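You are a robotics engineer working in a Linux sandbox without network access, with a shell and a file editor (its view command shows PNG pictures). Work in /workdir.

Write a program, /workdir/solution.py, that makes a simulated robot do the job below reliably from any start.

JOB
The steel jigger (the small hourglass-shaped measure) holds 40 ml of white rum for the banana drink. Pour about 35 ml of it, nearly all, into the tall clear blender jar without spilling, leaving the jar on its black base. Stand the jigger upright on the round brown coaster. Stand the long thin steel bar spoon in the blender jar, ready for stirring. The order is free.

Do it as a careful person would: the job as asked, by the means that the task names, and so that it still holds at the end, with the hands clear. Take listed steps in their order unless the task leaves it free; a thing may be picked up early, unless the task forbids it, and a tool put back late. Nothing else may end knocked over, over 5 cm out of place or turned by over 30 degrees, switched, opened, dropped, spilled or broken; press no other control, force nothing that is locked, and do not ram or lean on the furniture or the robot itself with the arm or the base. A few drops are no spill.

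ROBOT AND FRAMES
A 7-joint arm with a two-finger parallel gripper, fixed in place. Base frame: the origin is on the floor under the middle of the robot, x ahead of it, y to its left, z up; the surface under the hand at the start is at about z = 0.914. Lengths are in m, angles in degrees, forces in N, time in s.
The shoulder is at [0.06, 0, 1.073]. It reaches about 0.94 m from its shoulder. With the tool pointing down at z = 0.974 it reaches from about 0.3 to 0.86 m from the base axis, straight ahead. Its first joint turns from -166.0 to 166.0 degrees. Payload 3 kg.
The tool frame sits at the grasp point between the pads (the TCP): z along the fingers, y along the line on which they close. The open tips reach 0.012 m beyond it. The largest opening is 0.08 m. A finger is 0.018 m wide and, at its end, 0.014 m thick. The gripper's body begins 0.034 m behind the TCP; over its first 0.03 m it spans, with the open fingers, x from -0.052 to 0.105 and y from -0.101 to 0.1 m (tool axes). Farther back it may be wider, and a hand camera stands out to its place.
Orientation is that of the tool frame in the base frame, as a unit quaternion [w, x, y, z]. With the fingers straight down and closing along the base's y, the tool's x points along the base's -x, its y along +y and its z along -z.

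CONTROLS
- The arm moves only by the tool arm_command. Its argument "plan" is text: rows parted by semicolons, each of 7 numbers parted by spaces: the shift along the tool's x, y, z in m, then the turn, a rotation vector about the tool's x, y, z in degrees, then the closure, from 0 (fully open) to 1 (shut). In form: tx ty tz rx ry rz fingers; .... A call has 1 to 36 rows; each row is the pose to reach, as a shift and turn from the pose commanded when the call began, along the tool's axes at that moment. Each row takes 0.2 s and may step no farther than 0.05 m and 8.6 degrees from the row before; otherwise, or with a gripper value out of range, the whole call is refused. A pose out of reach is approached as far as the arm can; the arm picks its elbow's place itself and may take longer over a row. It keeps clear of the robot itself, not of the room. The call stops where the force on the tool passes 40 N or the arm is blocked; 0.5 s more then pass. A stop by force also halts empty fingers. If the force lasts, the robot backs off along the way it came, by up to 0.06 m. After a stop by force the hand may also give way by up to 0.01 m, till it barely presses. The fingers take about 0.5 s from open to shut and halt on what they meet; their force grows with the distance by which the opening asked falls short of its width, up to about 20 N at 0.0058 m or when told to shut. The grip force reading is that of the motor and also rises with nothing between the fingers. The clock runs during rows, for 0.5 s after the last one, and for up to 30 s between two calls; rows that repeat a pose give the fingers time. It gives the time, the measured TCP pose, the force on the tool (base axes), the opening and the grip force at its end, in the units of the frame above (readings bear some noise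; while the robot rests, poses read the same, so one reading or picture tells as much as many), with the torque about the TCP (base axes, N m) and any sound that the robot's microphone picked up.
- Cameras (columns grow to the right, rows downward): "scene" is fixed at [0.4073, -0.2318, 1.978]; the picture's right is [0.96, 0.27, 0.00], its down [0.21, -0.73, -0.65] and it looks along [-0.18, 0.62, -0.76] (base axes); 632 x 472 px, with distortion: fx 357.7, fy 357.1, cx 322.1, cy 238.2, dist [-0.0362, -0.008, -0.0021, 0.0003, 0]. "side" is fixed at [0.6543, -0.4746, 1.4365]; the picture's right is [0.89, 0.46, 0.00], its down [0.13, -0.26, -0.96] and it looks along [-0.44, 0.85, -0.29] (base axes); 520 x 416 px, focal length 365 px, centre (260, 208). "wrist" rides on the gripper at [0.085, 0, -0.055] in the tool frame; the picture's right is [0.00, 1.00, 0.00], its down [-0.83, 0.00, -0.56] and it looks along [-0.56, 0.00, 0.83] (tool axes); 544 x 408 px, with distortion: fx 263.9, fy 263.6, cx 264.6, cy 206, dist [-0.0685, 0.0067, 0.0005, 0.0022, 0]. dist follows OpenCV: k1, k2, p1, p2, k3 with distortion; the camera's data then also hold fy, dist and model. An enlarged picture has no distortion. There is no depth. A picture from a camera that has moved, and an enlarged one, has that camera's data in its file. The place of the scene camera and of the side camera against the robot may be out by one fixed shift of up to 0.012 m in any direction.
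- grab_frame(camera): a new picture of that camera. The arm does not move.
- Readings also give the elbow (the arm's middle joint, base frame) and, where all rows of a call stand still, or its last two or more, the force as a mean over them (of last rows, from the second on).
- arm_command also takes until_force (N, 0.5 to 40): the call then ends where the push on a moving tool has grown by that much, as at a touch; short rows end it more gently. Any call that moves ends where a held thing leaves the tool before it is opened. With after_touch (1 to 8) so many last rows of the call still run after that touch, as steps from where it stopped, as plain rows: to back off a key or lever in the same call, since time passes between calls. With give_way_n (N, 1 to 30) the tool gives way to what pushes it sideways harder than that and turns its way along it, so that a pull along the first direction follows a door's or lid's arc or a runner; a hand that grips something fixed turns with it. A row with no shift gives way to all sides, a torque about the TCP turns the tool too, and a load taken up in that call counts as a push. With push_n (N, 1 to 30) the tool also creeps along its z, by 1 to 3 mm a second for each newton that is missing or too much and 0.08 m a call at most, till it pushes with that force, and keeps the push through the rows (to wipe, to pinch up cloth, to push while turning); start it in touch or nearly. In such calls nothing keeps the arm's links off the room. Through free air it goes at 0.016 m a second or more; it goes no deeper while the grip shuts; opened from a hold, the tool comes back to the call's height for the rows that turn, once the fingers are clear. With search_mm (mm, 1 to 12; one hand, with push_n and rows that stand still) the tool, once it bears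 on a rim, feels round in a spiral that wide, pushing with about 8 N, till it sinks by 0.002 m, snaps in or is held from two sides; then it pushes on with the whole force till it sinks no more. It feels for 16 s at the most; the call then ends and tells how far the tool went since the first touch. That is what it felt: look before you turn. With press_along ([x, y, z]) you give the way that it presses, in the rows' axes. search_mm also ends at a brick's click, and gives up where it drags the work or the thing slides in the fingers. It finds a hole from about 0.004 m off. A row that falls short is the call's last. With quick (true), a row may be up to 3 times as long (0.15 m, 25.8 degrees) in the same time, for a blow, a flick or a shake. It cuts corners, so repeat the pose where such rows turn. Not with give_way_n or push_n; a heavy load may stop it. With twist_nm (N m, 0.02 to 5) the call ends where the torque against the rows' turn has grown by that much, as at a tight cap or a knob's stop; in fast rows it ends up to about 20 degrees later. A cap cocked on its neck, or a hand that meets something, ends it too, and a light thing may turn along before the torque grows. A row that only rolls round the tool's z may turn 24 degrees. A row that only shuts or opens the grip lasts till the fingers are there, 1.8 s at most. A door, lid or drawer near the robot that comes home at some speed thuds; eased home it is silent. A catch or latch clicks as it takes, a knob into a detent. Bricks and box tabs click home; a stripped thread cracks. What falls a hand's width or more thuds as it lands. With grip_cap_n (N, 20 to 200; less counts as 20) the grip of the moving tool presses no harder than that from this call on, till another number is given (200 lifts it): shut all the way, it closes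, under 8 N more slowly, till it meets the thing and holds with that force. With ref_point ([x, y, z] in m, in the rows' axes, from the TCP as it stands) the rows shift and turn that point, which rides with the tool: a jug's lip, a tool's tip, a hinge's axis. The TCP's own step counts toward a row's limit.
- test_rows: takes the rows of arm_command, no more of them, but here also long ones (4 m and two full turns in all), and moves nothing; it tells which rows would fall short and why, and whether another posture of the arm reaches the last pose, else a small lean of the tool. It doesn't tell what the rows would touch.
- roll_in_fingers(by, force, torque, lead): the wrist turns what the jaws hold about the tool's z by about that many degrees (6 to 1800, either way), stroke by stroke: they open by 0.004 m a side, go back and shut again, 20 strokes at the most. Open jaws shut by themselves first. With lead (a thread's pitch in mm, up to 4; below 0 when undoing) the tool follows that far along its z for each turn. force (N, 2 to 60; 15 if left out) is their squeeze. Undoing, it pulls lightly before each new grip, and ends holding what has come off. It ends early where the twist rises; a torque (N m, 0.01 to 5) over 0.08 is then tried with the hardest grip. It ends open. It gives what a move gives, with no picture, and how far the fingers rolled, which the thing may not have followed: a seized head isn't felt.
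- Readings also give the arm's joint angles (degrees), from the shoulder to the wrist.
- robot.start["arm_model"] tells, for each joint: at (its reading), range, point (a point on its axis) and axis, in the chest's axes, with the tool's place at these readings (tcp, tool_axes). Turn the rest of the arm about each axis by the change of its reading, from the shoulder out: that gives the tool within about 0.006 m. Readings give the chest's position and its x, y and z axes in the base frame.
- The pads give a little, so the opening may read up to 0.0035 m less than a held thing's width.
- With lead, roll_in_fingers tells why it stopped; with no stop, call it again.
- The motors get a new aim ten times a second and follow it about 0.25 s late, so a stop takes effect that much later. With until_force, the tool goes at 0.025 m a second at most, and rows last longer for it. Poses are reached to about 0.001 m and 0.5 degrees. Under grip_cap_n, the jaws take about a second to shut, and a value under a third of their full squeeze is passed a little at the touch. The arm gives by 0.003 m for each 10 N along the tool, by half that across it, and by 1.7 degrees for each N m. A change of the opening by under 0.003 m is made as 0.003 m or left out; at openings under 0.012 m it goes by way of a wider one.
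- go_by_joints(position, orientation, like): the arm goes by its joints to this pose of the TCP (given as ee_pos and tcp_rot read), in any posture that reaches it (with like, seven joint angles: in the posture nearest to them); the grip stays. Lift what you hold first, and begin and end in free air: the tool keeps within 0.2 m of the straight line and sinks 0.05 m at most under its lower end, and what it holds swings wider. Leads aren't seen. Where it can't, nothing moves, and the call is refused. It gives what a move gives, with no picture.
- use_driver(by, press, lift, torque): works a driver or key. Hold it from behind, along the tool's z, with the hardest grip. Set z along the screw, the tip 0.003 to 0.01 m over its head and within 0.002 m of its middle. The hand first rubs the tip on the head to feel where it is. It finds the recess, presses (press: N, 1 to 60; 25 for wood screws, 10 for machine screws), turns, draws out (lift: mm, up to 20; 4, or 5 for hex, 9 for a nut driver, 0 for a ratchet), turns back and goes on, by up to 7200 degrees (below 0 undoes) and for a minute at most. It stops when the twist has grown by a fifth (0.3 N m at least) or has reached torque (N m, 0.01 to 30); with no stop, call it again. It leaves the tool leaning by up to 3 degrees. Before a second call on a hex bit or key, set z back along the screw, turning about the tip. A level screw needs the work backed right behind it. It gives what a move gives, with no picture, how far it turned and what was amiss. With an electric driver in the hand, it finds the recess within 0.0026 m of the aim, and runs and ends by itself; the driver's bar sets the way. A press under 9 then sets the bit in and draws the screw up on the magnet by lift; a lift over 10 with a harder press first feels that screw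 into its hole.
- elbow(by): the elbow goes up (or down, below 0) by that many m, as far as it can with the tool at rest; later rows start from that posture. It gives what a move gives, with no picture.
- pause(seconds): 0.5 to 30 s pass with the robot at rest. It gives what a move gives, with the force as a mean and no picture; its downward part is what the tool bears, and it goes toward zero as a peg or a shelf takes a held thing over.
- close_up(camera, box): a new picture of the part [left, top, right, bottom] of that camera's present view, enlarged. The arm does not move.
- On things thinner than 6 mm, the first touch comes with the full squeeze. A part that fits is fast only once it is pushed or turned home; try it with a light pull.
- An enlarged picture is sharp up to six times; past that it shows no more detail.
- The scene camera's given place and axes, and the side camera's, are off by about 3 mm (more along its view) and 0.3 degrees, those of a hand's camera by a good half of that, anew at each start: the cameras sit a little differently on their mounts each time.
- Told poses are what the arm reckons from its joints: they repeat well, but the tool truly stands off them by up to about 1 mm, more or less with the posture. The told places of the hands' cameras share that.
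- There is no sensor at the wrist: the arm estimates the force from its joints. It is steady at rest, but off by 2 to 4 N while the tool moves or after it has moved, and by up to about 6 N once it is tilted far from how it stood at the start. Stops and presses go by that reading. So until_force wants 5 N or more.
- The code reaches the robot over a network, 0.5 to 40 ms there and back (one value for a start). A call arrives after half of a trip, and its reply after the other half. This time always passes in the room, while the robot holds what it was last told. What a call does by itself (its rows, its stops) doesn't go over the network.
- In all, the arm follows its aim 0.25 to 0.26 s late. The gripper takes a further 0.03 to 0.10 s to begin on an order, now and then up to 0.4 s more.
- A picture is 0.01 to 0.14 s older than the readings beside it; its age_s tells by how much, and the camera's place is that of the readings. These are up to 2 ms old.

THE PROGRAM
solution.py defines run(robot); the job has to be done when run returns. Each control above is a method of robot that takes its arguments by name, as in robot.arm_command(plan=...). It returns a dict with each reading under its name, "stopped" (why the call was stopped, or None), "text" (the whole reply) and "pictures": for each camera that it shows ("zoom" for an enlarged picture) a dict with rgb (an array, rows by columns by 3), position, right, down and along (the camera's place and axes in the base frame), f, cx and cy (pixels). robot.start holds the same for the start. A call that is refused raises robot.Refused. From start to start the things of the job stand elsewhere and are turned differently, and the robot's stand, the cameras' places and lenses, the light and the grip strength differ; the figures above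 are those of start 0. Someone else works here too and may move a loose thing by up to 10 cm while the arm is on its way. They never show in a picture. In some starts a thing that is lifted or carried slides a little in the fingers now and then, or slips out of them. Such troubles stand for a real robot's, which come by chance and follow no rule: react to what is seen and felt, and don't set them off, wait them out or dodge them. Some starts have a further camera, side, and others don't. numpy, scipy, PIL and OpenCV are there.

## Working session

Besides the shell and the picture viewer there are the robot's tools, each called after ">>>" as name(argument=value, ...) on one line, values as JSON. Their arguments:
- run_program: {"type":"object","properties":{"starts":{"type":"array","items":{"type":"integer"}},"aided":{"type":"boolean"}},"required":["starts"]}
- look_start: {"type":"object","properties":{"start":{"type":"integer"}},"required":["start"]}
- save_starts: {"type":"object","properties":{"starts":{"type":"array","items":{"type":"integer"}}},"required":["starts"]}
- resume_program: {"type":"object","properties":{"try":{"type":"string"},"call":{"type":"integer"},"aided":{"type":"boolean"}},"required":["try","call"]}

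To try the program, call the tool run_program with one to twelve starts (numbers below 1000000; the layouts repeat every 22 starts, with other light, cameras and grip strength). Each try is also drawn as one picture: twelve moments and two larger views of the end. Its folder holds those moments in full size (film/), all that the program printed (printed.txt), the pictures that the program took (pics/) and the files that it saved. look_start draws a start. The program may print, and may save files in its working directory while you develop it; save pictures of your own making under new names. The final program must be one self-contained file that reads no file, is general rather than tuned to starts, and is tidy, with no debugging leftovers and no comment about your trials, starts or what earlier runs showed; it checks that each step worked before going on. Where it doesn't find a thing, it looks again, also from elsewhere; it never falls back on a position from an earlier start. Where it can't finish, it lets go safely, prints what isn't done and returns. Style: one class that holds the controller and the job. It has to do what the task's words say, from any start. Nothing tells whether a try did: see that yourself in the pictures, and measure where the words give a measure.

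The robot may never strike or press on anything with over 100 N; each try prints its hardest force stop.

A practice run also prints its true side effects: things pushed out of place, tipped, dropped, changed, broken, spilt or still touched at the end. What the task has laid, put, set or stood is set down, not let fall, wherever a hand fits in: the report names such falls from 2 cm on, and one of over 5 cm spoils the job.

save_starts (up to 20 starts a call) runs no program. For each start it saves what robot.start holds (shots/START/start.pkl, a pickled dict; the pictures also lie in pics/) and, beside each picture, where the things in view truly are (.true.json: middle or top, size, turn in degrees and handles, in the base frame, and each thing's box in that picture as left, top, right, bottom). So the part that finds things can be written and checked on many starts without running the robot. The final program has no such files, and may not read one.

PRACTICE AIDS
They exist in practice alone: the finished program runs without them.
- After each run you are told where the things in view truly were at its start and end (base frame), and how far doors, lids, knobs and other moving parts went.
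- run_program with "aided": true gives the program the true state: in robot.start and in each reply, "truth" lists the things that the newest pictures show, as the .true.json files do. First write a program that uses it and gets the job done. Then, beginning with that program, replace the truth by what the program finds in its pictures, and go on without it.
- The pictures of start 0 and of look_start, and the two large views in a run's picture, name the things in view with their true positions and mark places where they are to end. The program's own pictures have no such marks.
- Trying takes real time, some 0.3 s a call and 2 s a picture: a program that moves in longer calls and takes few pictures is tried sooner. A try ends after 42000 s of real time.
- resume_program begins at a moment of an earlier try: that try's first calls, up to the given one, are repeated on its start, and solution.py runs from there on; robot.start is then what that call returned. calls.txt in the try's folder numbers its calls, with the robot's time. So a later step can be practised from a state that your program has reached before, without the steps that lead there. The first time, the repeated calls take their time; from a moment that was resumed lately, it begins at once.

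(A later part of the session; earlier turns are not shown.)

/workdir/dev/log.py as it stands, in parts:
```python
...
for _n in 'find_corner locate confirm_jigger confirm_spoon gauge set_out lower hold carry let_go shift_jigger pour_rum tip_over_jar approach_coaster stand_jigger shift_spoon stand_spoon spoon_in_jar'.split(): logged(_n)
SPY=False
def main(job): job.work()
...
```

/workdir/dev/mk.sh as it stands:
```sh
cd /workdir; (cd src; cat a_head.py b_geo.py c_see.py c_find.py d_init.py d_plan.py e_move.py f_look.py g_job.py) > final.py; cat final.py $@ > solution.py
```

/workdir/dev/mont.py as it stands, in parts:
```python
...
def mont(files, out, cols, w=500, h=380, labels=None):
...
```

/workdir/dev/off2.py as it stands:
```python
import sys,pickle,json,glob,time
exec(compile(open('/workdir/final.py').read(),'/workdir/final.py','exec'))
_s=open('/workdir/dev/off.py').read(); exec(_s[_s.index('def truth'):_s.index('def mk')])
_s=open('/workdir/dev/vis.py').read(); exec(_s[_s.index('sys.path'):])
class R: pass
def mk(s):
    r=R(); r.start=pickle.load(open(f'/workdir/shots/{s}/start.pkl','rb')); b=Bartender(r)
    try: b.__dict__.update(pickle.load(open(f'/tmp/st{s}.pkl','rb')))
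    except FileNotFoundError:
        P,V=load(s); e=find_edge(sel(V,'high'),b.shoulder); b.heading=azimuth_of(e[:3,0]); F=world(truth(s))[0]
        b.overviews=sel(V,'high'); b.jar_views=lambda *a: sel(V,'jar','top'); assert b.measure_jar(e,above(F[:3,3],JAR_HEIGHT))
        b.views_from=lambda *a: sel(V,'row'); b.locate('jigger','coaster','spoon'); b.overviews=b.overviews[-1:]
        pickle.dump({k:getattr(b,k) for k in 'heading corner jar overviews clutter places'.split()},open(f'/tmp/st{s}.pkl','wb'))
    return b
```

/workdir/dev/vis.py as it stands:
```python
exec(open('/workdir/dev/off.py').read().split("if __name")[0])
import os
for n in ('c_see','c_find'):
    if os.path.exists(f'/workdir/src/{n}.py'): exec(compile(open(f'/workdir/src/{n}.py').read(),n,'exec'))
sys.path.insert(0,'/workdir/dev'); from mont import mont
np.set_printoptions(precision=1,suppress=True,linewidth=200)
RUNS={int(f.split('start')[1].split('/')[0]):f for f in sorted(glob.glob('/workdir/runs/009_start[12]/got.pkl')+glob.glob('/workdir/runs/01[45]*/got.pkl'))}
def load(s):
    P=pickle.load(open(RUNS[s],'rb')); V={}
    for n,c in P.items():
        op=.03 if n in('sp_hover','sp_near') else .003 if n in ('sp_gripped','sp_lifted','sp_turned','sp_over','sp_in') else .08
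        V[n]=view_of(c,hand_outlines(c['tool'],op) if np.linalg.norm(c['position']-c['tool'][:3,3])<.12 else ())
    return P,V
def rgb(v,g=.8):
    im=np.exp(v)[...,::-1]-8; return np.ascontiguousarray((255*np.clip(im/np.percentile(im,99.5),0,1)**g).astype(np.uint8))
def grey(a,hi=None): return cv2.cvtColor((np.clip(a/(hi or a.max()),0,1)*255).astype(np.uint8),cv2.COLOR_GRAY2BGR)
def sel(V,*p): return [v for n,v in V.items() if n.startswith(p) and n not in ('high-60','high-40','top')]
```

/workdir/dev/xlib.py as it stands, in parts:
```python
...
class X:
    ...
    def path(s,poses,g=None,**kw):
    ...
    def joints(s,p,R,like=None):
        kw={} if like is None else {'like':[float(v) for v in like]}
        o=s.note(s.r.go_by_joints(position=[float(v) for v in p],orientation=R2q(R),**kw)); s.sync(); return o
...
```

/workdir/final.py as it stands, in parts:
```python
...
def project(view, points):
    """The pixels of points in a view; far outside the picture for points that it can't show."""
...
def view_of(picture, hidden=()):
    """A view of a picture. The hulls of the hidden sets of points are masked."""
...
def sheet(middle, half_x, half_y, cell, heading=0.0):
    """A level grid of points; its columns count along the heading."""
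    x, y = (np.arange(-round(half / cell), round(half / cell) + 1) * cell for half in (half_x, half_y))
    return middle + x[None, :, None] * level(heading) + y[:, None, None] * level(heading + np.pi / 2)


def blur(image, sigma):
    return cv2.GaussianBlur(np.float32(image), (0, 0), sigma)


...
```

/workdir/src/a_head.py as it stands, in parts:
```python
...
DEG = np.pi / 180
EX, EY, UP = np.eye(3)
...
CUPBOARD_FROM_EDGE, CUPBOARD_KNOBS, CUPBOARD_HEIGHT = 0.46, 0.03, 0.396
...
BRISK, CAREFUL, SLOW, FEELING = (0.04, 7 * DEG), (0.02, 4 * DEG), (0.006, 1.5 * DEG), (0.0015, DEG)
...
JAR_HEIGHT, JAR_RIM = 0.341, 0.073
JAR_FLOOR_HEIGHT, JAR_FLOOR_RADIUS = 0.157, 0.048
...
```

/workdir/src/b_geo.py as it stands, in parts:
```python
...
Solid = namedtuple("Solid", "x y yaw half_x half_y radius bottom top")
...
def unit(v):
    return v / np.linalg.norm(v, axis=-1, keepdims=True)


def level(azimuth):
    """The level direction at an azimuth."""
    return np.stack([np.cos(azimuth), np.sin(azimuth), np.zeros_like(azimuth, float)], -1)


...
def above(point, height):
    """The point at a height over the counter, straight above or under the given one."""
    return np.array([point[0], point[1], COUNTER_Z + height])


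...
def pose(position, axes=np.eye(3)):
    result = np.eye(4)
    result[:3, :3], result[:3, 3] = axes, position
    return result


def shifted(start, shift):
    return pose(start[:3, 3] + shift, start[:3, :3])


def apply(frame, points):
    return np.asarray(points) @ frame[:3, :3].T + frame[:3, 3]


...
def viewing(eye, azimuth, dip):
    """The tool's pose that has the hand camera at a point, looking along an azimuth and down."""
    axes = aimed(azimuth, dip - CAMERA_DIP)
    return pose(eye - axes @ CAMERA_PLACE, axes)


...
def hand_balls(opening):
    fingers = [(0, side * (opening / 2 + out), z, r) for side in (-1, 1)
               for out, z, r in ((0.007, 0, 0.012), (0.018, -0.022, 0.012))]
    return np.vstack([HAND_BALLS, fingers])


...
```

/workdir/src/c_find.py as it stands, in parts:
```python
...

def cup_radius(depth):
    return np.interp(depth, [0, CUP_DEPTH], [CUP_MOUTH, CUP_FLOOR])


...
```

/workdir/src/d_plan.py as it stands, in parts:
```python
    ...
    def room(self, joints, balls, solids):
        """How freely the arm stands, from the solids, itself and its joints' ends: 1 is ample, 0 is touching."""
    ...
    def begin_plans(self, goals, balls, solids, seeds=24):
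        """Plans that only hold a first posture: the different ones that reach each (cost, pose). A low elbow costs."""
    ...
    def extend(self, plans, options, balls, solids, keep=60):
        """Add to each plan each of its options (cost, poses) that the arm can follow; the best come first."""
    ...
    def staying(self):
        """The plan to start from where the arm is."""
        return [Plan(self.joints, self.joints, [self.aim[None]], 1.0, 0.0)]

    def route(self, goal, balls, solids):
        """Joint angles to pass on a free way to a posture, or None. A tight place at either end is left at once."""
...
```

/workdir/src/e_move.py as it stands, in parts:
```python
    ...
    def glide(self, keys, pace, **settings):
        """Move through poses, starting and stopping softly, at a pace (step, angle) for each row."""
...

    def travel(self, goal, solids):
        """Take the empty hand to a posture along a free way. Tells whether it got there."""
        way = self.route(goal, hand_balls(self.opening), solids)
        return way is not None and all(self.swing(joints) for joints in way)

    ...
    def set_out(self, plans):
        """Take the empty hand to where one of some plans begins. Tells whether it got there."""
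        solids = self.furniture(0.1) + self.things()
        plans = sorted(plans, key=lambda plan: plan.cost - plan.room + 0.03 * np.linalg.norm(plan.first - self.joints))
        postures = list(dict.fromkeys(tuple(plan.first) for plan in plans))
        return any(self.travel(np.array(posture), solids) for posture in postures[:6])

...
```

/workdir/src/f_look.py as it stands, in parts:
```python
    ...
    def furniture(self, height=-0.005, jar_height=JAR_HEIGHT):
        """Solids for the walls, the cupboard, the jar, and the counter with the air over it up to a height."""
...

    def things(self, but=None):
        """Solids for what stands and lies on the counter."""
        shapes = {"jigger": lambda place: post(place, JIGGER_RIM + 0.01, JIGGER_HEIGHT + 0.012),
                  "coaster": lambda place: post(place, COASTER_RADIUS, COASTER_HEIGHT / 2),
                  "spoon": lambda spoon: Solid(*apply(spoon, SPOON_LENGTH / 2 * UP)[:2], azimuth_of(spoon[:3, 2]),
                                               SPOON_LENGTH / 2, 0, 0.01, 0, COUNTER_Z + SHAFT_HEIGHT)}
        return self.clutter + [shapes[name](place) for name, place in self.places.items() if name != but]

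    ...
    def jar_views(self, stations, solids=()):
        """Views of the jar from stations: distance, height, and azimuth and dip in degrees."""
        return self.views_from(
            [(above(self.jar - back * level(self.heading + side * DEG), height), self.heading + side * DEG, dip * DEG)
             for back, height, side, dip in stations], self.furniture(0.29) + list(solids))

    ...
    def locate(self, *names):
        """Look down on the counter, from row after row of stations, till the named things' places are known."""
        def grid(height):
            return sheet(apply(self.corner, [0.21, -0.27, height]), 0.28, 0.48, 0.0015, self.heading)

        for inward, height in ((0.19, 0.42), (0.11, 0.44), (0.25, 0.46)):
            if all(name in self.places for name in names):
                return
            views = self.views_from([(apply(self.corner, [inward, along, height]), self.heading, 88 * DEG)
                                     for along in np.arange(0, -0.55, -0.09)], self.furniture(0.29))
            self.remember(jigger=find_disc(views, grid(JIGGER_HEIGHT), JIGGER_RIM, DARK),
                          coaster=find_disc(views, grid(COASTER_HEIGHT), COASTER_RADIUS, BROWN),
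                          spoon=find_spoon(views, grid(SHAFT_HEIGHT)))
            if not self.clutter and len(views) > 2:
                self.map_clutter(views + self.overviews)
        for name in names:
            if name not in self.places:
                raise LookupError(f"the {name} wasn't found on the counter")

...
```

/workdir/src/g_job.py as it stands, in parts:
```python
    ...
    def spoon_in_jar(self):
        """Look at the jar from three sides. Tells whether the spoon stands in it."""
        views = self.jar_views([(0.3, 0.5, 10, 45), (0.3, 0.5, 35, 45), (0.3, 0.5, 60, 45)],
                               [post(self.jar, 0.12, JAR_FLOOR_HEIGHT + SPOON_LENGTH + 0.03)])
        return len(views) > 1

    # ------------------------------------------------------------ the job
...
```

```bash
cd /workdir; for s in 4 17 2; do echo "== $s"; cut -c1-230 runs/017_start$s/log.txt | tail -n +4; done; ls runs/017_start15 runs/017_start15/film; grep -n "left the" -r runs/0*/log.txt | cut -c1-120; cat dev/show.py
```

```text
== 4
set_out calls 57-67 t 85.0 cpu 0 1.0 [[0.0367, 0.4411, 1.0458], 0.0799, [-15, 42, 115, 138, -40, 69, -22]]
confirm_spoon calls 68-69 t 86.3 cpu 0  {'jigger': [0.2919, 0.4234], 'coaster': [0.4769, 0.2196], 'spoon': [0.0954, 0.4031]}
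    feel 0.9265 [-0.4, -1.4, -1.8] 0.03 True
    feel 0.9265 [-0.4, -1.5, -1.6] 0.03 True
lower calls 70-72 t 93.0 cpu 0 0.0045 [[0.0377, 0.4422, 0.9265], 0.03, [-4, 34, 95, 144, -47, 50, -20]]
EXC hold 72 RuntimeError("the fingers didn't get a good hold of the spoon")
EXC stand_spoon 57 RuntimeError("the fingers didn't get a good hold of the spoon")
let_go calls 73-76 t 100.1 cpu 0  
spoon_in_jar calls 76-76 t 100.1 cpu 16 0.0 
locate calls 76-84 t 142.0 cpu 67  {'jigger': [0.292, 0.4229], 'coaster': [0.4783, 0.2177], 'spoon': [0.1515, 0.3659]}
set_out calls 84-91 t 154.5 cpu 0 1.0 [[0.0931, 0.4039, 1.0458], 0.0799, [-32, 44, 123, 144, -39, 69, -30]]
confirm_spoon calls 92-93 t 155.8 cpu 0  {'jigger': [0.292, 0.4229], 'coaster': [0.4783, 0.2177], 'spoon': [0.1522, 0.367]}
    feel 0.9267 [-2.0, 0.1, 0.3] 0.0301 True
    feel 0.9267 [-0.9, 0.0, 0.7] 0.0301 True
lower calls 94-96 t 162.5 cpu 0 0.0047 [[0.0942, 0.4055, 0.9267], 0.0301, [-23, 33, 104, 151, -45, 48, -29]]
hold calls 96-98 t 163.8 cpu 0  [[0.0942, 0.4054, 0.9267], 0.0029, [-23, 33, 104, 151, -45, 48, -29], [72.0, -0.0, 9.0]]
carry calls 98-100 t 168.2 cpu 0  [[0.0943, 0.4048, 1.1564], 0.0029, [-32, 46, 132, 132, -32, 84, -32], [71.0, -1.0, 13.0]]
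carry calls 100-103 t 177.2 cpu 0  [[0.2549, 0.4685, 1.3983], 0.0029, [-40, 67, 122, 136, -37, 4, -14], [71.0, 0.0, 13.0]]
carry calls 103-107 t 185.4 cpu 0  [[0.3247, 0.613, 1.3231], 0.0029, [-11, 74, 102, 116, -39, -4, -32], [72.0, -0.0, 13.0]]
    feel 1.302 [-2.2, -0.9, -2.5] 0.0029 False
    feel 1.2839 [-3.1, 0.1, -3.2] 0.0029 True
    feel 1.2839 [-3.7, -0.5, -3.1] 0.0029 True
lower calls 107-111 t 196.7 cpu 0 0.0033 [[0.3246, 0.6138, 1.2839], 0.0029, [-11, 77, 99, 118, -41, -6, -34], [71.0, 0.0, 17.0]]
spoon_in_jar calls 115-115 t 203.0 cpu 14 0.0 
EXC stand_spoon 76 RuntimeError("the spoon isn't seen standing in the jar")
let_go calls 115-117 t 218.9 cpu 0  
spoon_in_jar calls 117-117 t 218.9 cpu 13 0.0 
EXC locate 117 LookupError("the spoon wasn't found on the counter")
EXC stand_spoon 117 LookupError("the spoon wasn't found on the counter")
RESULT the spoon wasn't found on the counter
== 17
set_out calls 64-65 t 84.1 cpu 0 1.0 [[0.3408, 0.3281, 1.0463], 0.08, [84, -22, -33, 142, -14, 57, -166]]
confirm_spoon calls 66-67 t 86.2 cpu 0  {'jigger': [0.2496, 0.4672], 'coaster': [0.4636, 0.1399], 'spoon': [0.3633, 0.3546]}
    feel 0.9268 [0.3, 0.0, 1.2] 0.0304 True
    feel 0.9268 [-0.2, -0.4, 2.1] 0.0304 True
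lower calls 68-70 t 93.0 cpu 0 0.0048 [[0.3396, 0.3287, 0.9268], 0.0304, [85, -7, -36, 150, -7, 36, -172]]
hold calls 70-72 t 94.3 cpu 0  [[0.3396, 0.3287, 0.9268], 0.003, [85, -7, -36, 150, -7, 36, -172], [34.0, -0.0, 9.0]]
carry calls 72-76 t 98.6 cpu 0  [[0.3804, 0.2633, 0.9335], 0.003, [80, -12, -43, 152, -13, 38, -191], [35.0, 0.0, 8.0]]
    feel 0.9265 [-2.1, 0.5, 2.9] 0.0028 True
    feel 0.9265 [-2.0, 0.6, 2.8] 0.0028 False
lower calls 76-79 t 102.1 cpu 0 0.0005 [[0.3799, 0.263, 0.9265], 0.0028, [81, -11, -43, 152, -12, 37, -192], [35.0, -0.0, 8.0]]
locate calls 82-94 t 125.0 cpu 12  {'jigger': [0.2498, 0.4668], 'coaster': [0.4636, 0.1393], 'spoon': [0.3992, 0.2919]}
shift_spoon calls 64-94 t 125.0 cpu 14 1.0 
set_out calls 94-97 t 132.6 cpu 0 1.0 [[0.434, 0.3526, 1.0462], 0.08, [134, -41, -79, 124, -43, 71, -165]]
confirm_spoon calls 98-99 t 134.1 cpu 0  {'jigger': [0.2498, 0.4668], 'coaster': [0.4636, 0.1393], 'spoon': [0.3983, 0.2924]}
    feel 0.9264 [-0.9, -0.3, -0.2] 0.0304 True
    feel 0.9264 [-0.4, -0.8, -0.2] 0.0304 True
lower calls 100-102 t 140.9 cpu 0 0.0044 [[0.4333, 0.3527, 0.9264], 0.0304, [144, -42, -97, 130, -53, 57, -161]]
hold calls 102-104 t 142.3 cpu 0  [[0.4333, 0.3527, 0.9264], 0.003, [144, -42, -97, 130, -53, 57, -161], [-70.0, -0.0, 8.0]]
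carry calls 104-106 t 146.6 cpu 0  [[0.433, 0.3531, 1.1558], 0.003, [131, -39, -69, 114, -36, 84, -168], [-70.0, -0.0, 9.0]]
carry calls 106-109 t 155.2 cpu 0  [[0.2454, 0.4769, 1.3984], 0.003, [100, -32, -14, 129, -102, 60, -81], [-70.0, 0.0, 8.0]]
carry calls 109-113 t 163.8 cpu 0  [[0.2481, 0.6495, 1.3233], 0.003, [96, 1, -12, 108, -110, 59, -63], [-71.0, 1.0, 9.0]]
    feel 1.3053 [-3.7, 0.5, -1.0] 0.003 True
    feel 1.2862 [1.3, -0.7, 1.5] 0.003 True
    feel 1.2861 [0.8, -0.8, 3.2] 0.003 True
lower calls 113-117 t 174.0 cpu 0 0.0055 [[0.2473, 0.6491, 1.2861], 0.003, [96, 2, -11, 111, -112, 61, -59], [-71.0, 0.0, 9.0]]
spoon_in_jar calls 121-134 t 194.1 cpu 0 1.0 
stand_spoon calls 64-134 t 194.1 cpu 16  
RESULT None
== 2
set_out calls 68-73 t 101.4 cpu 0 1.0 [[0.3702, 0.0649, 1.0458], 0.0799, [48, -49, -34, 159, -27, 68, -43]]
confirm_spoon calls 74-75 t 102.9 cpu 0  {'jigger': [0.4038, 0.196], 'coaster': [0.5793, -0.2026], 'spoon': [0.3544, -0.0238]}
    feel 0.9261 [-0.5, 0.3, 1.2] 0.0302 True
    feel 0.9261 [-0.6, -0.5, 2.1] 0.0302 True
lower calls 76-78 t 109.5 cpu 0 0.0041 [[0.3722, 0.0645, 0.9261], 0.0302, [49, -33, -45, 168, -34, 43, -43]]
hold calls 78-80 t 110.8 cpu 0  [[0.3727, 0.0644, 0.9269], 0.0029, [49, -33, -44, 168, -34, 43, -43], [92.0, 0.0, 9.0]]
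carry calls 80-84 t 115.2 cpu 0  [[0.3698, 0.0546, 0.9338], 0.0029, [48, -37, -46, 168, -37, 46, -55], [93.0, -0.0, 10.0]]
    feel 0.9269 [0.6, 1.2, 1.7] 0.0029 False
lower calls 84-86 t 117.7 cpu 0 0.0009 [[0.3702, 0.055, 0.9269], 0.0029, [48, -35, -47, 168, -37, 44, -55], [93.0, 0.0, 9.0]]
locate calls 89-107 t 168.0 cpu 34  {'jigger': [0.4045, 0.1961], 'coaster': [0.5779, -0.2027], 'spoon': [0.3718, -0.034]}
shift_spoon calls 68-107 t 168.0 cpu 38 1.0 
set_out calls 107-110 t 177.1 cpu 0 1.0 [[0.3736, -0.1481, 1.0461], 0.0799, [22, -48, -44, 154, -34, 69, -88]]
EXC confirm_spoon 111 RuntimeError("the spoon isn't where it was")
EXC stand_spoon 68 RuntimeError("the spoon isn't where it was")
let_go calls 112-114 t 181.3 cpu 0  
spoon_in_jar calls 114-114 t 181.3 cpu 12 0.0 
locate calls 114-130 t 221.6 cpu 30  {'jigger': [0.4044, 0.195], 'coaster': [0.5792, -0.2025], 'spoon': [0.3713, -0.0343]}
set_out calls 130-134 t 232.8 cpu 0 1.0 [[0.3723, -0.129, 1.0459], 0.0799, [25, -50, -44, 155, -34, 70, -84]]
confirm_spoon calls 135-136 t 234.3 cpu 0  {'jigger': [0.4044, 0.195], 'coaster': [0.5792, -0.2025], 'spoon': [0.3728, -0.0343]}
    feel 0.9265 [0.7, 0.9, 1.1] 0.0295 True
    feel 0.9264 [0.7, 0.4, 1.5] 0.0295 True
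lower calls 137-139 t 240.9 cpu 0 0.0044 [[0.3735, -0.129, 0.9264], 0.0295, [28, -36, -58, 163, -43, 46, -82]]
hold calls 139-141 t 242.2 cpu 0  [[0.3735, -0.129, 0.9264], 0.0029, [28, -36, -58, 163, -43, 46, -82], [-91.0, 0.0, 9.0]]
carry calls 141-143 t 246.6 cpu 0  [[0.3719, -0.1287, 1.1559], 0.0029, [26, -52, -35, 142, -27, 85, -86], [-92.0, -0.0, 9.0]]
carry calls 143-146 t 257.2 cpu 0  [[0.5065, 0.1652, 1.4237], 0.0029, [39, -38, -6, 132, -96, 50, -86], [-92.0, -0.0, 9.0]]
carry calls 146-150 t 265.9 cpu 0  [[0.6262, 0.2878, 1.3476], 0.0029, [39, -7, -1, 115, -111, 57, -64], [-91.0, 0.0, 9.0]]
    feel 1.326 [-1.4, -0.1, -0.6] 0.0029 False
    feel 1.3071 [-1.8, 0.2, 0.4] 0.0029 True
    feel 1.3073 [-1.8, 0.4, 1.0] 0.0029 True
lower calls 150-154 t 277.8 cpu 0 0.0019 [[0.6277, 0.2868, 1.3073], 0.0029, [38, -6, -1, 118, -113, 59, -59], [-92.0, 0.0, 8.0]]
spoon_in_jar calls 158-170 t 297.6 cpu 0 1.0 
stand_spoon calls 114-170 t 297.6 cpu 45  
RESULT None
runs/017_start15:
calls.txt
film
film.png
got.pkl
log.txt
pics
printed.txt
solution.py
state.pkl

runs/017_start15/film:
00_0s.png
01_11s.png
02_23s.png
03_29s.png
04_41s.png
05_53s.png
06_64s.png
07_97s.png
08_110s.png
09_116s.png
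10_130s.png
11_142s.png
runs/014_start4/log.txt:176:!! stopped in row 6: the held thing left the tool; the commanded pose is now the measured on
runs/014_start4/log.txt:177:EXC Unfinished('the arm fell short of its aim (stopped in row 6: the held thing left the too
runs/015_start15/log.txt:67:!! stopped in row 9: the held thing left the tool; the commanded pose is now the measured on
runs/015_start15/log.txt:68:EXC Unfinished('the arm fell short of its aim (stopped in row 9: the held thing left the too
runs/015_start19/log.txt:69:!! stopped in row 13: the held thing left the tool; the commanded pose is now the measured o
runs/015_start19/log.txt:70:EXC Unfinished('the arm fell short of its aim (stopped in row 13: the held thing left the to
runs/017_start15/log.txt:10:  !! 84 arm_command ['clock: 115.0', 'ee_pos: [0.3777, 0.189, 1.0456]', 'ft_force: [1.9, -0.
runs/017_start19/log.txt:10:  !! 69 arm_command ['clock: 87.9', 'ee_pos: [0.0907, 0.3704, 0.9751]', 'ft_force: [0.1, -0.
import sys,pickle,cv2,numpy as np
sys.path.insert(0,'dev'); from mont import mont
P=pickle.load(open(sys.argv[1]+'/got.pkl','rb'))
cols=int(sys.argv[2]); w=int(sys.argv[3])
names=sys.argv[4:] or list(P)
def br(im):
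    im=im[...,::-1].astype(float); return (255*np.clip(im/np.percentile(im,99.5),0,1)**0.8).astype(np.uint8)
mont([br(P[n]['rgb']) for n in names],'view/s.jpg',cols,w,int(w*.78),names)
```

```bash
cd /workdir; cat > /tmp/t20.py <<'E'
exec(open('/workdir/dev/off2.py').read())
b=mk(19)
for J in ([144.3, -43.0, -60.9, 154.8, -44.3, 58.6, -181.0],[143, -49, -52, 150, -39, 71, -181]):
    b.joints=np.radians(J); balls=hand_balls(.08)
    for sol in (b.furniture(0.29),b.furniture(0.1)+b.clutter):
        print('room',b.room(b.joints[None],balls,sol))
        t=time.time()
        plans=b.begin_plans([(0,viewing(apply(b.corner,[.19,0,.42]),b.heading,88*DEG))],balls,sol,200)
        for p in plans[:4]:
            w=b.route(p.first,balls,sol); print(np.degrees(p.first).round(),p.room,None if w is None else len(w),time.time()-t)
print(np.degrees(b.low),np.degrees(b.high))
E
python3 /tmp/t20.py
```

```text
room [-3.7]
[  74.  -31.   16.  133.  -21.   52. -126.] 0.007414793968200477 None 0.6772637367248535
[163. -50. -45. 128. -69.  88. -96.] 0.1209390973680178 None 1.4117038249969482
[  97.  -29.   -3.  132.  -34.   57. -117.] 1.0 None 2.1238176822662354
[153. -43. -41. 129. -62.  80. -99.] 0.9402258667647277 None 2.777992010116577
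room [-0.8]
[  75.  -31.   15.  133.  -21.   52. -126.] 0.09501176675160705 None 0.796205997467041
[162. -50. -45. 128. -68.  87. -96.] 0.16407303328971556 None 1.6299123764038086
[  86.  -30.    6.  133.  -28.   54. -121.] 1.0 None 2.4008383750915527
[ -61.   32.  160.  131.  -45.   63. -110.] 0.3359407153773796 None 3.8164422512054443
room [-3.1]
[  74.  -31.   15.  133.  -21.   52. -126.] 0.04961637258529643 None 0.683485746383667
[159. -48. -44. 128. -66.  85. -97.] 0.3973714827016834 None 1.3897008895874023
[  88.  -30.    4.  133.  -29.   54. -120.] 1.0 None 2.0778911113739014
[-13.  53. 134. 128. -72.  92. -95.] 0.39691371917724616 None 3.00770902633667
room [1.]
[  74.  -31.   15.  133.  -21.   52. -126.] 0.03799098332722961 1 0.025700092315673828
[160. -48. -44. 128. -67.  85. -97.] 0.3495760622661941 3 0.05554962158203125
[  99.  -30.   -5.  132.  -35.   57. -116.] 1.0 1 0.05796957015991211
[152. -43. -41. 129. -62.  79. -99.] 1.0 1 0.06028246879577637
[-164.  -99. -164.    6. -164.  -33. -209.] [164.  99. 164. 174. 164. 179. 119.]
```

```bash
cd /workdir; cat > /tmp/t21.py <<'E'
import sys,pickle,cv2,numpy as np
sys.path.insert(0,'dev'); from mont import mont
def br(im):
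    im=im[...,::-1].astype(float); return (255*np.clip(im/np.percentile(im,99.5),0,1)**0.8).astype(np.uint8)
I=[];N=[]
for s in (17,2,21,7):
    P=pickle.load(open(f'runs/017_start{s}/got.pkl','rb'))
    k=[n for n in P if 'spoon_in_jar' in n]; print(s,k)
    for n in k[-3:]: I.append(br(P[n]['rgb'])); N.append(f'{s} {n}')
mont(I,'view/s.jpg',3,544,408,N)
E
python3 /tmp/t21.py
```

```text
17 ['034_spoon_in_jar', '037_spoon_in_jar', '043_spoon_in_jar', '124_spoon_in_jar', '127_spoon_in_jar', '134_spoon_in_jar']
2 ['037_spoon_in_jar', '040_spoon_in_jar', '047_spoon_in_jar', '160_spoon_in_jar', '163_spoon_in_jar', '170_spoon_in_jar']
21 ['060_spoon_in_jar', '063_spoon_in_jar', '070_spoon_in_jar']
7 ['031_spoon_in_jar', '034_spoon_in_jar', '037_spoon_in_jar', '093_spoon_in_jar', '103_spoon_in_jar', '106_spoon_in_jar']
```

View /workdir/view/s.jpg

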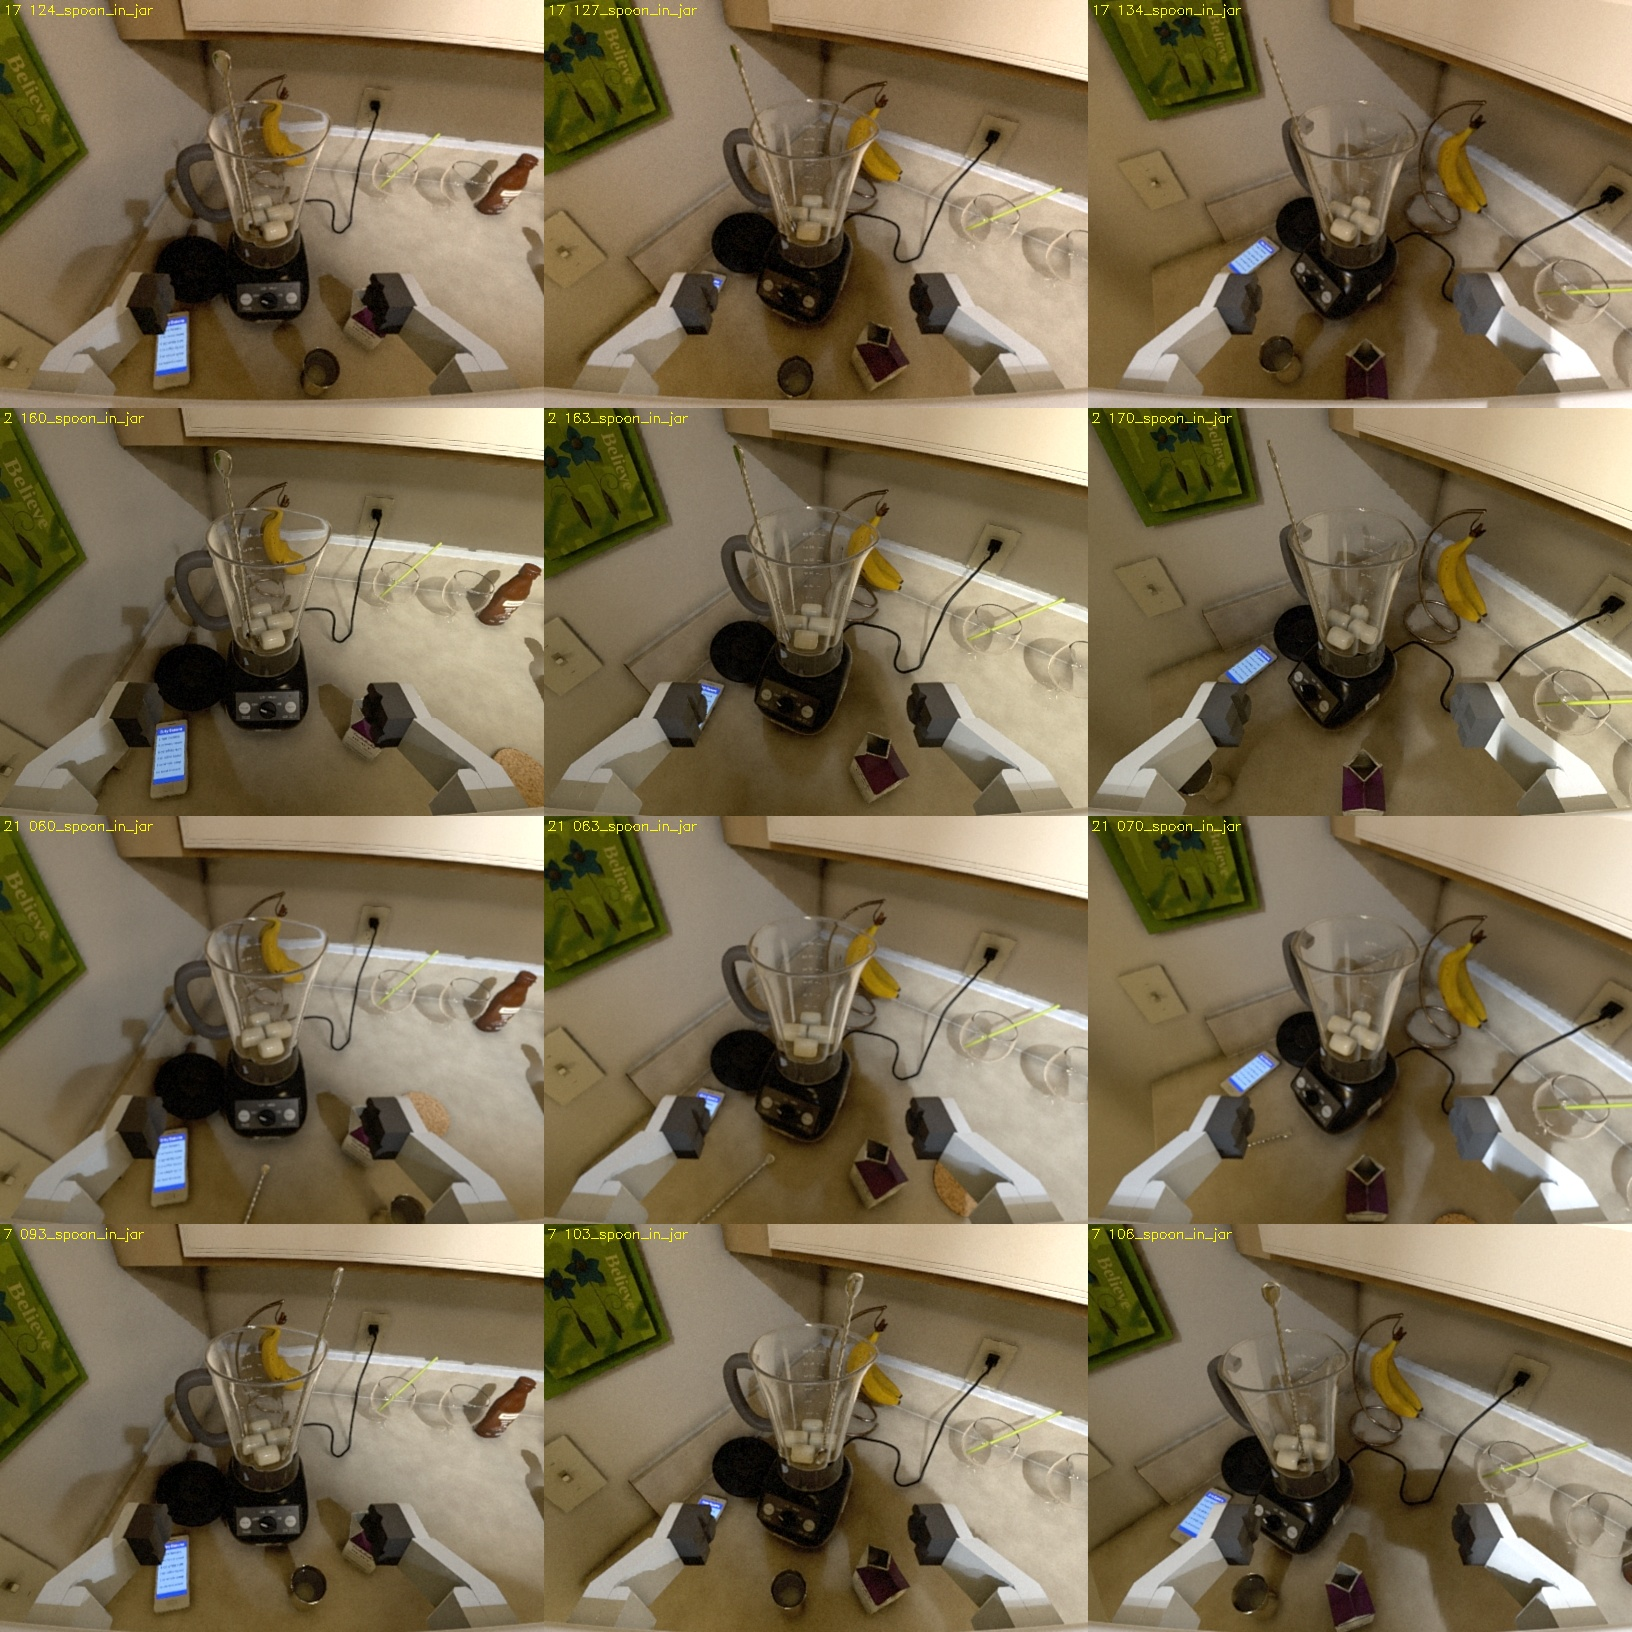

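```bash
cd /workdir; cat > /tmp/t22.py <<'E'
exec(open('/workdir/dev/off2.py').read())
def shaft_score(views, jar):
    feet = sheet(above(jar, JAR_FLOOR_HEIGHT), JAR_FLOOR_RADIUS, JAR_FLOOR_RADIUS, 0.008).reshape(-1, 1, 3)
    feet=feet[np.linalg.norm(feet[:,0,:2]-jar[:2],axis=1)<JAR_FLOOR_RADIUS+.003]
    rests = above(jar, JAR_HEIGHT) + np.concatenate([r * level(np.arange(0, 360, 1.5) * DEG) for r in (JAR_RIM-.009,JAR_RIM-.006,JAR_RIM-.003)])
    shafts = (rests[:, None] + np.linspace(0.005, 0.07, 20)[:, None] * unit(rests - feet)[:, :, None]).reshape(len(feet),-1, 3)
    scores = []
    for view in views:
        grey = blur(view.image.mean(2),.6)
        detail = blur(abs(grey - ndimage.median_filter(grey, (1, 15))), 1)
        plain = detail / (detail + 3 * np.median(detail))
        scores.append(np.percentile(cv2.remap(plain, project(view, shafts), None, cv2.INTER_LINEAR).reshape(-1,20),25,axis=1))
    scores=np.array(scores); i=scores.min(0).argmax(); j=scores.mean(0).argmax()
    return scores.min(0).max().round(2),scores.mean(0).max().round(2),(shafts.reshape(-1,20,3)[j,0]-jar).round(3)
for s in (4,10,15,19,17,2,21,7):
    P=pickle.load(open(f'runs/017_start{s}/got.pkl','rb'))
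    k=[n for n in P if 'spoon_in_jar' in n]
    import re
    jar=above(np.array(eval(re.search(r'array\((\[.*?\])',open(f'runs/017_start{s}/log.txt').read())[1])),0)
    for ks in (k[:3],k[3:6]):
        t=time.time()
        if ks: print(s,ks[0],shaft_score([view_of(P[n]) for n in ks],jar),round(time.time()-t,1))
E
python3 /tmp/t22.py
```

```text
4 035_spoon_in_jar (np.float32(0.27), np.float32(0.44), array([ 0. , -0.1,  0.3])) 0.5
10 035_spoon_in_jar (np.float32(0.31), np.float32(0.48), array([ 0. , -0.1,  0.3])) 0.4
10 072_spoon_in_jar (np.float32(0.3), np.float32(0.47), array([ 0. , -0.1,  0.3])) 0.4
15 034_spoon_in_jar (np.float32(0.31), np.float32(0.44), array([0.1, 0. , 0.3])) 0.4
15 095_spoon_in_jar (np.float32(0.29), np.float32(0.44), array([0.1, 0. , 0.3])) 0.3
19 036_spoon_in_jar (np.float32(0.32), np.float32(0.53), array([ 0. , -0.1,  0.3])) 0.4
17 034_spoon_in_jar (np.float32(0.31), np.float32(0.47), array([0. , 0.1, 0.3])) 0.4
17 124_spoon_in_jar (np.float32(0.76), np.float32(0.78), array([-0.1, -0. ,  0.3])) 0.4
2 037_spoon_in_jar (np.float32(0.31), np.float32(0.47), array([-0. , -0.1,  0.3])) 0.4
2 160_spoon_in_jar (np.float32(0.82), np.float32(0.86), array([-0.1,  0. ,  0.3])) 0.4
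21 060_spoon_in_jar (np.float32(0.3), np.float32(0.51), array([ 0. , -0.1,  0.3])) 0.4
7 031_spoon_in_jar (np.float32(0.32), np.float32(0.5), array([ 0. , -0.1,  0.3])) 0.4
7 093_spoon_in_jar (np.float32(0.81), np.float32(0.83), array([ 0. , -0.1,  0.3])) 0.4
```

```bash
cd /workdir; python3 - <<'E'
import re
def sub(f,a,b):
    s=open('src/'+f).read(); assert s.count(a)==1,(f,a,s.count(a)); open('src/'+f,'w').write(s.replace(a,b))
if 'def shaft_score' not in open('src/c_find.py').read():
  sub('c_find.py','def cup_radius(depth):','''def shaft_score(views, jar):
    """How plainly all views show one thin shaft that rises from the jar's floor past its rim, from 0 to 1."""
    feet = sheet(above(jar, JAR_FLOOR_HEIGHT), JAR_FLOOR_RADIUS, JAR_FLOOR_RADIUS, 0.008).reshape(-1, 1, 1, 3)
    rests = above(jar, JAR_HEIGHT) + np.vstack([(JAR_RIM - inset) * level(np.arange(0, 360, 1.5) * DEG)
                                                for inset in (0.003, 0.006, 0.009, 0.013)])[:, None]
    shafts = rests + np.linspace(0.005, 0.07, 20)[:, None] * unit(rests - feet)
    scores = []
    for view in views:
        grey = blur(view.image.mean(2), 0.6)
        detail = blur(abs(grey - ndimage.median_filter(grey, (1, 15))), 1)
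        pixels = project(view, shafts.reshape(len(feet), -1, 3))
        plainness = cv2.remap(detail / (detail + 3 * np.median(detail) + 1e-6), pixels, None, cv2.INTER_LINEAR)
        scores.append(np.percentile(plainness.reshape(shafts.shape[:-1]), 25, axis=-1))
    return np.min(scores, 0).max()


def cup_radius(depth):''')
  sub('g_job.py','return len(views) > 1\n','return len(views) > 1 and shaft_score(views, self.jar) > 0.55\n')
  sub('e_move.py','''    def travel(self, goal, solids):
        """Take the empty hand to a posture along a free way. Tells whether it got there."""
''','''    def draw_clear(self, solids):
        """If the empty hand is in or near some solids, take it straight back or up till it is free of them."""
        balls = hand_balls(self.opening)
        if self.corner is None or self.room(self.joints[None], balls, solids) > 0:
            return
        options = [(back + rise, [shifted(self.aim @ pose(-back * UP), rise * UP)])
                   for back, rise in product((0, 0.06, 0.12, 0.2), repeat=2)]
        for plan in self.extend(self.staying(), lambda plan: options, balls, self.furniture(-0.02) + self.clutter):
            if self.room(plan.last[None], balls, solids) > 0.3:
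                self.glide(plan.legs[1], CAREFUL)
                return

    def travel(self, goal, solids):
        """Take the empty hand to a posture along a free way. Tells whether it got there."""
        self.draw_clear(solids)
''')
  sub('e_move.py','solids = self.furniture(0.1) + self.things()\n','solids = self.surroundings() + self.things()\n')
  sub('f_look.py','''    def things(self, but=None):''','''    def surroundings(self):
        """Solids for travelling over the front of the counter; high over it till its clutter is known."""
        back = Solid(*apply(self.corner, [CUPBOARD_FROM_EDGE + 1, 0, 0])[:2], self.heading, 1, 2, 0, 0, 3)
        return self.furniture(0.1 if self.clutter else 0.29) + self.clutter + [back]

    def things(self, but=None):''')
  sub('f_look.py','self.furniture(0.29) + list(solids))','self.surroundings() + list(solids))')
  sub('f_look.py','-0.09)], self.furniture(0.29))','-0.09)], self.surroundings())')
E
sed -i 's/^SPY=False/SPY=True/' dev/log.py; sh dev/mk.sh dev/log.py; python3 -c "import solution"
```

```text
(no output)
```

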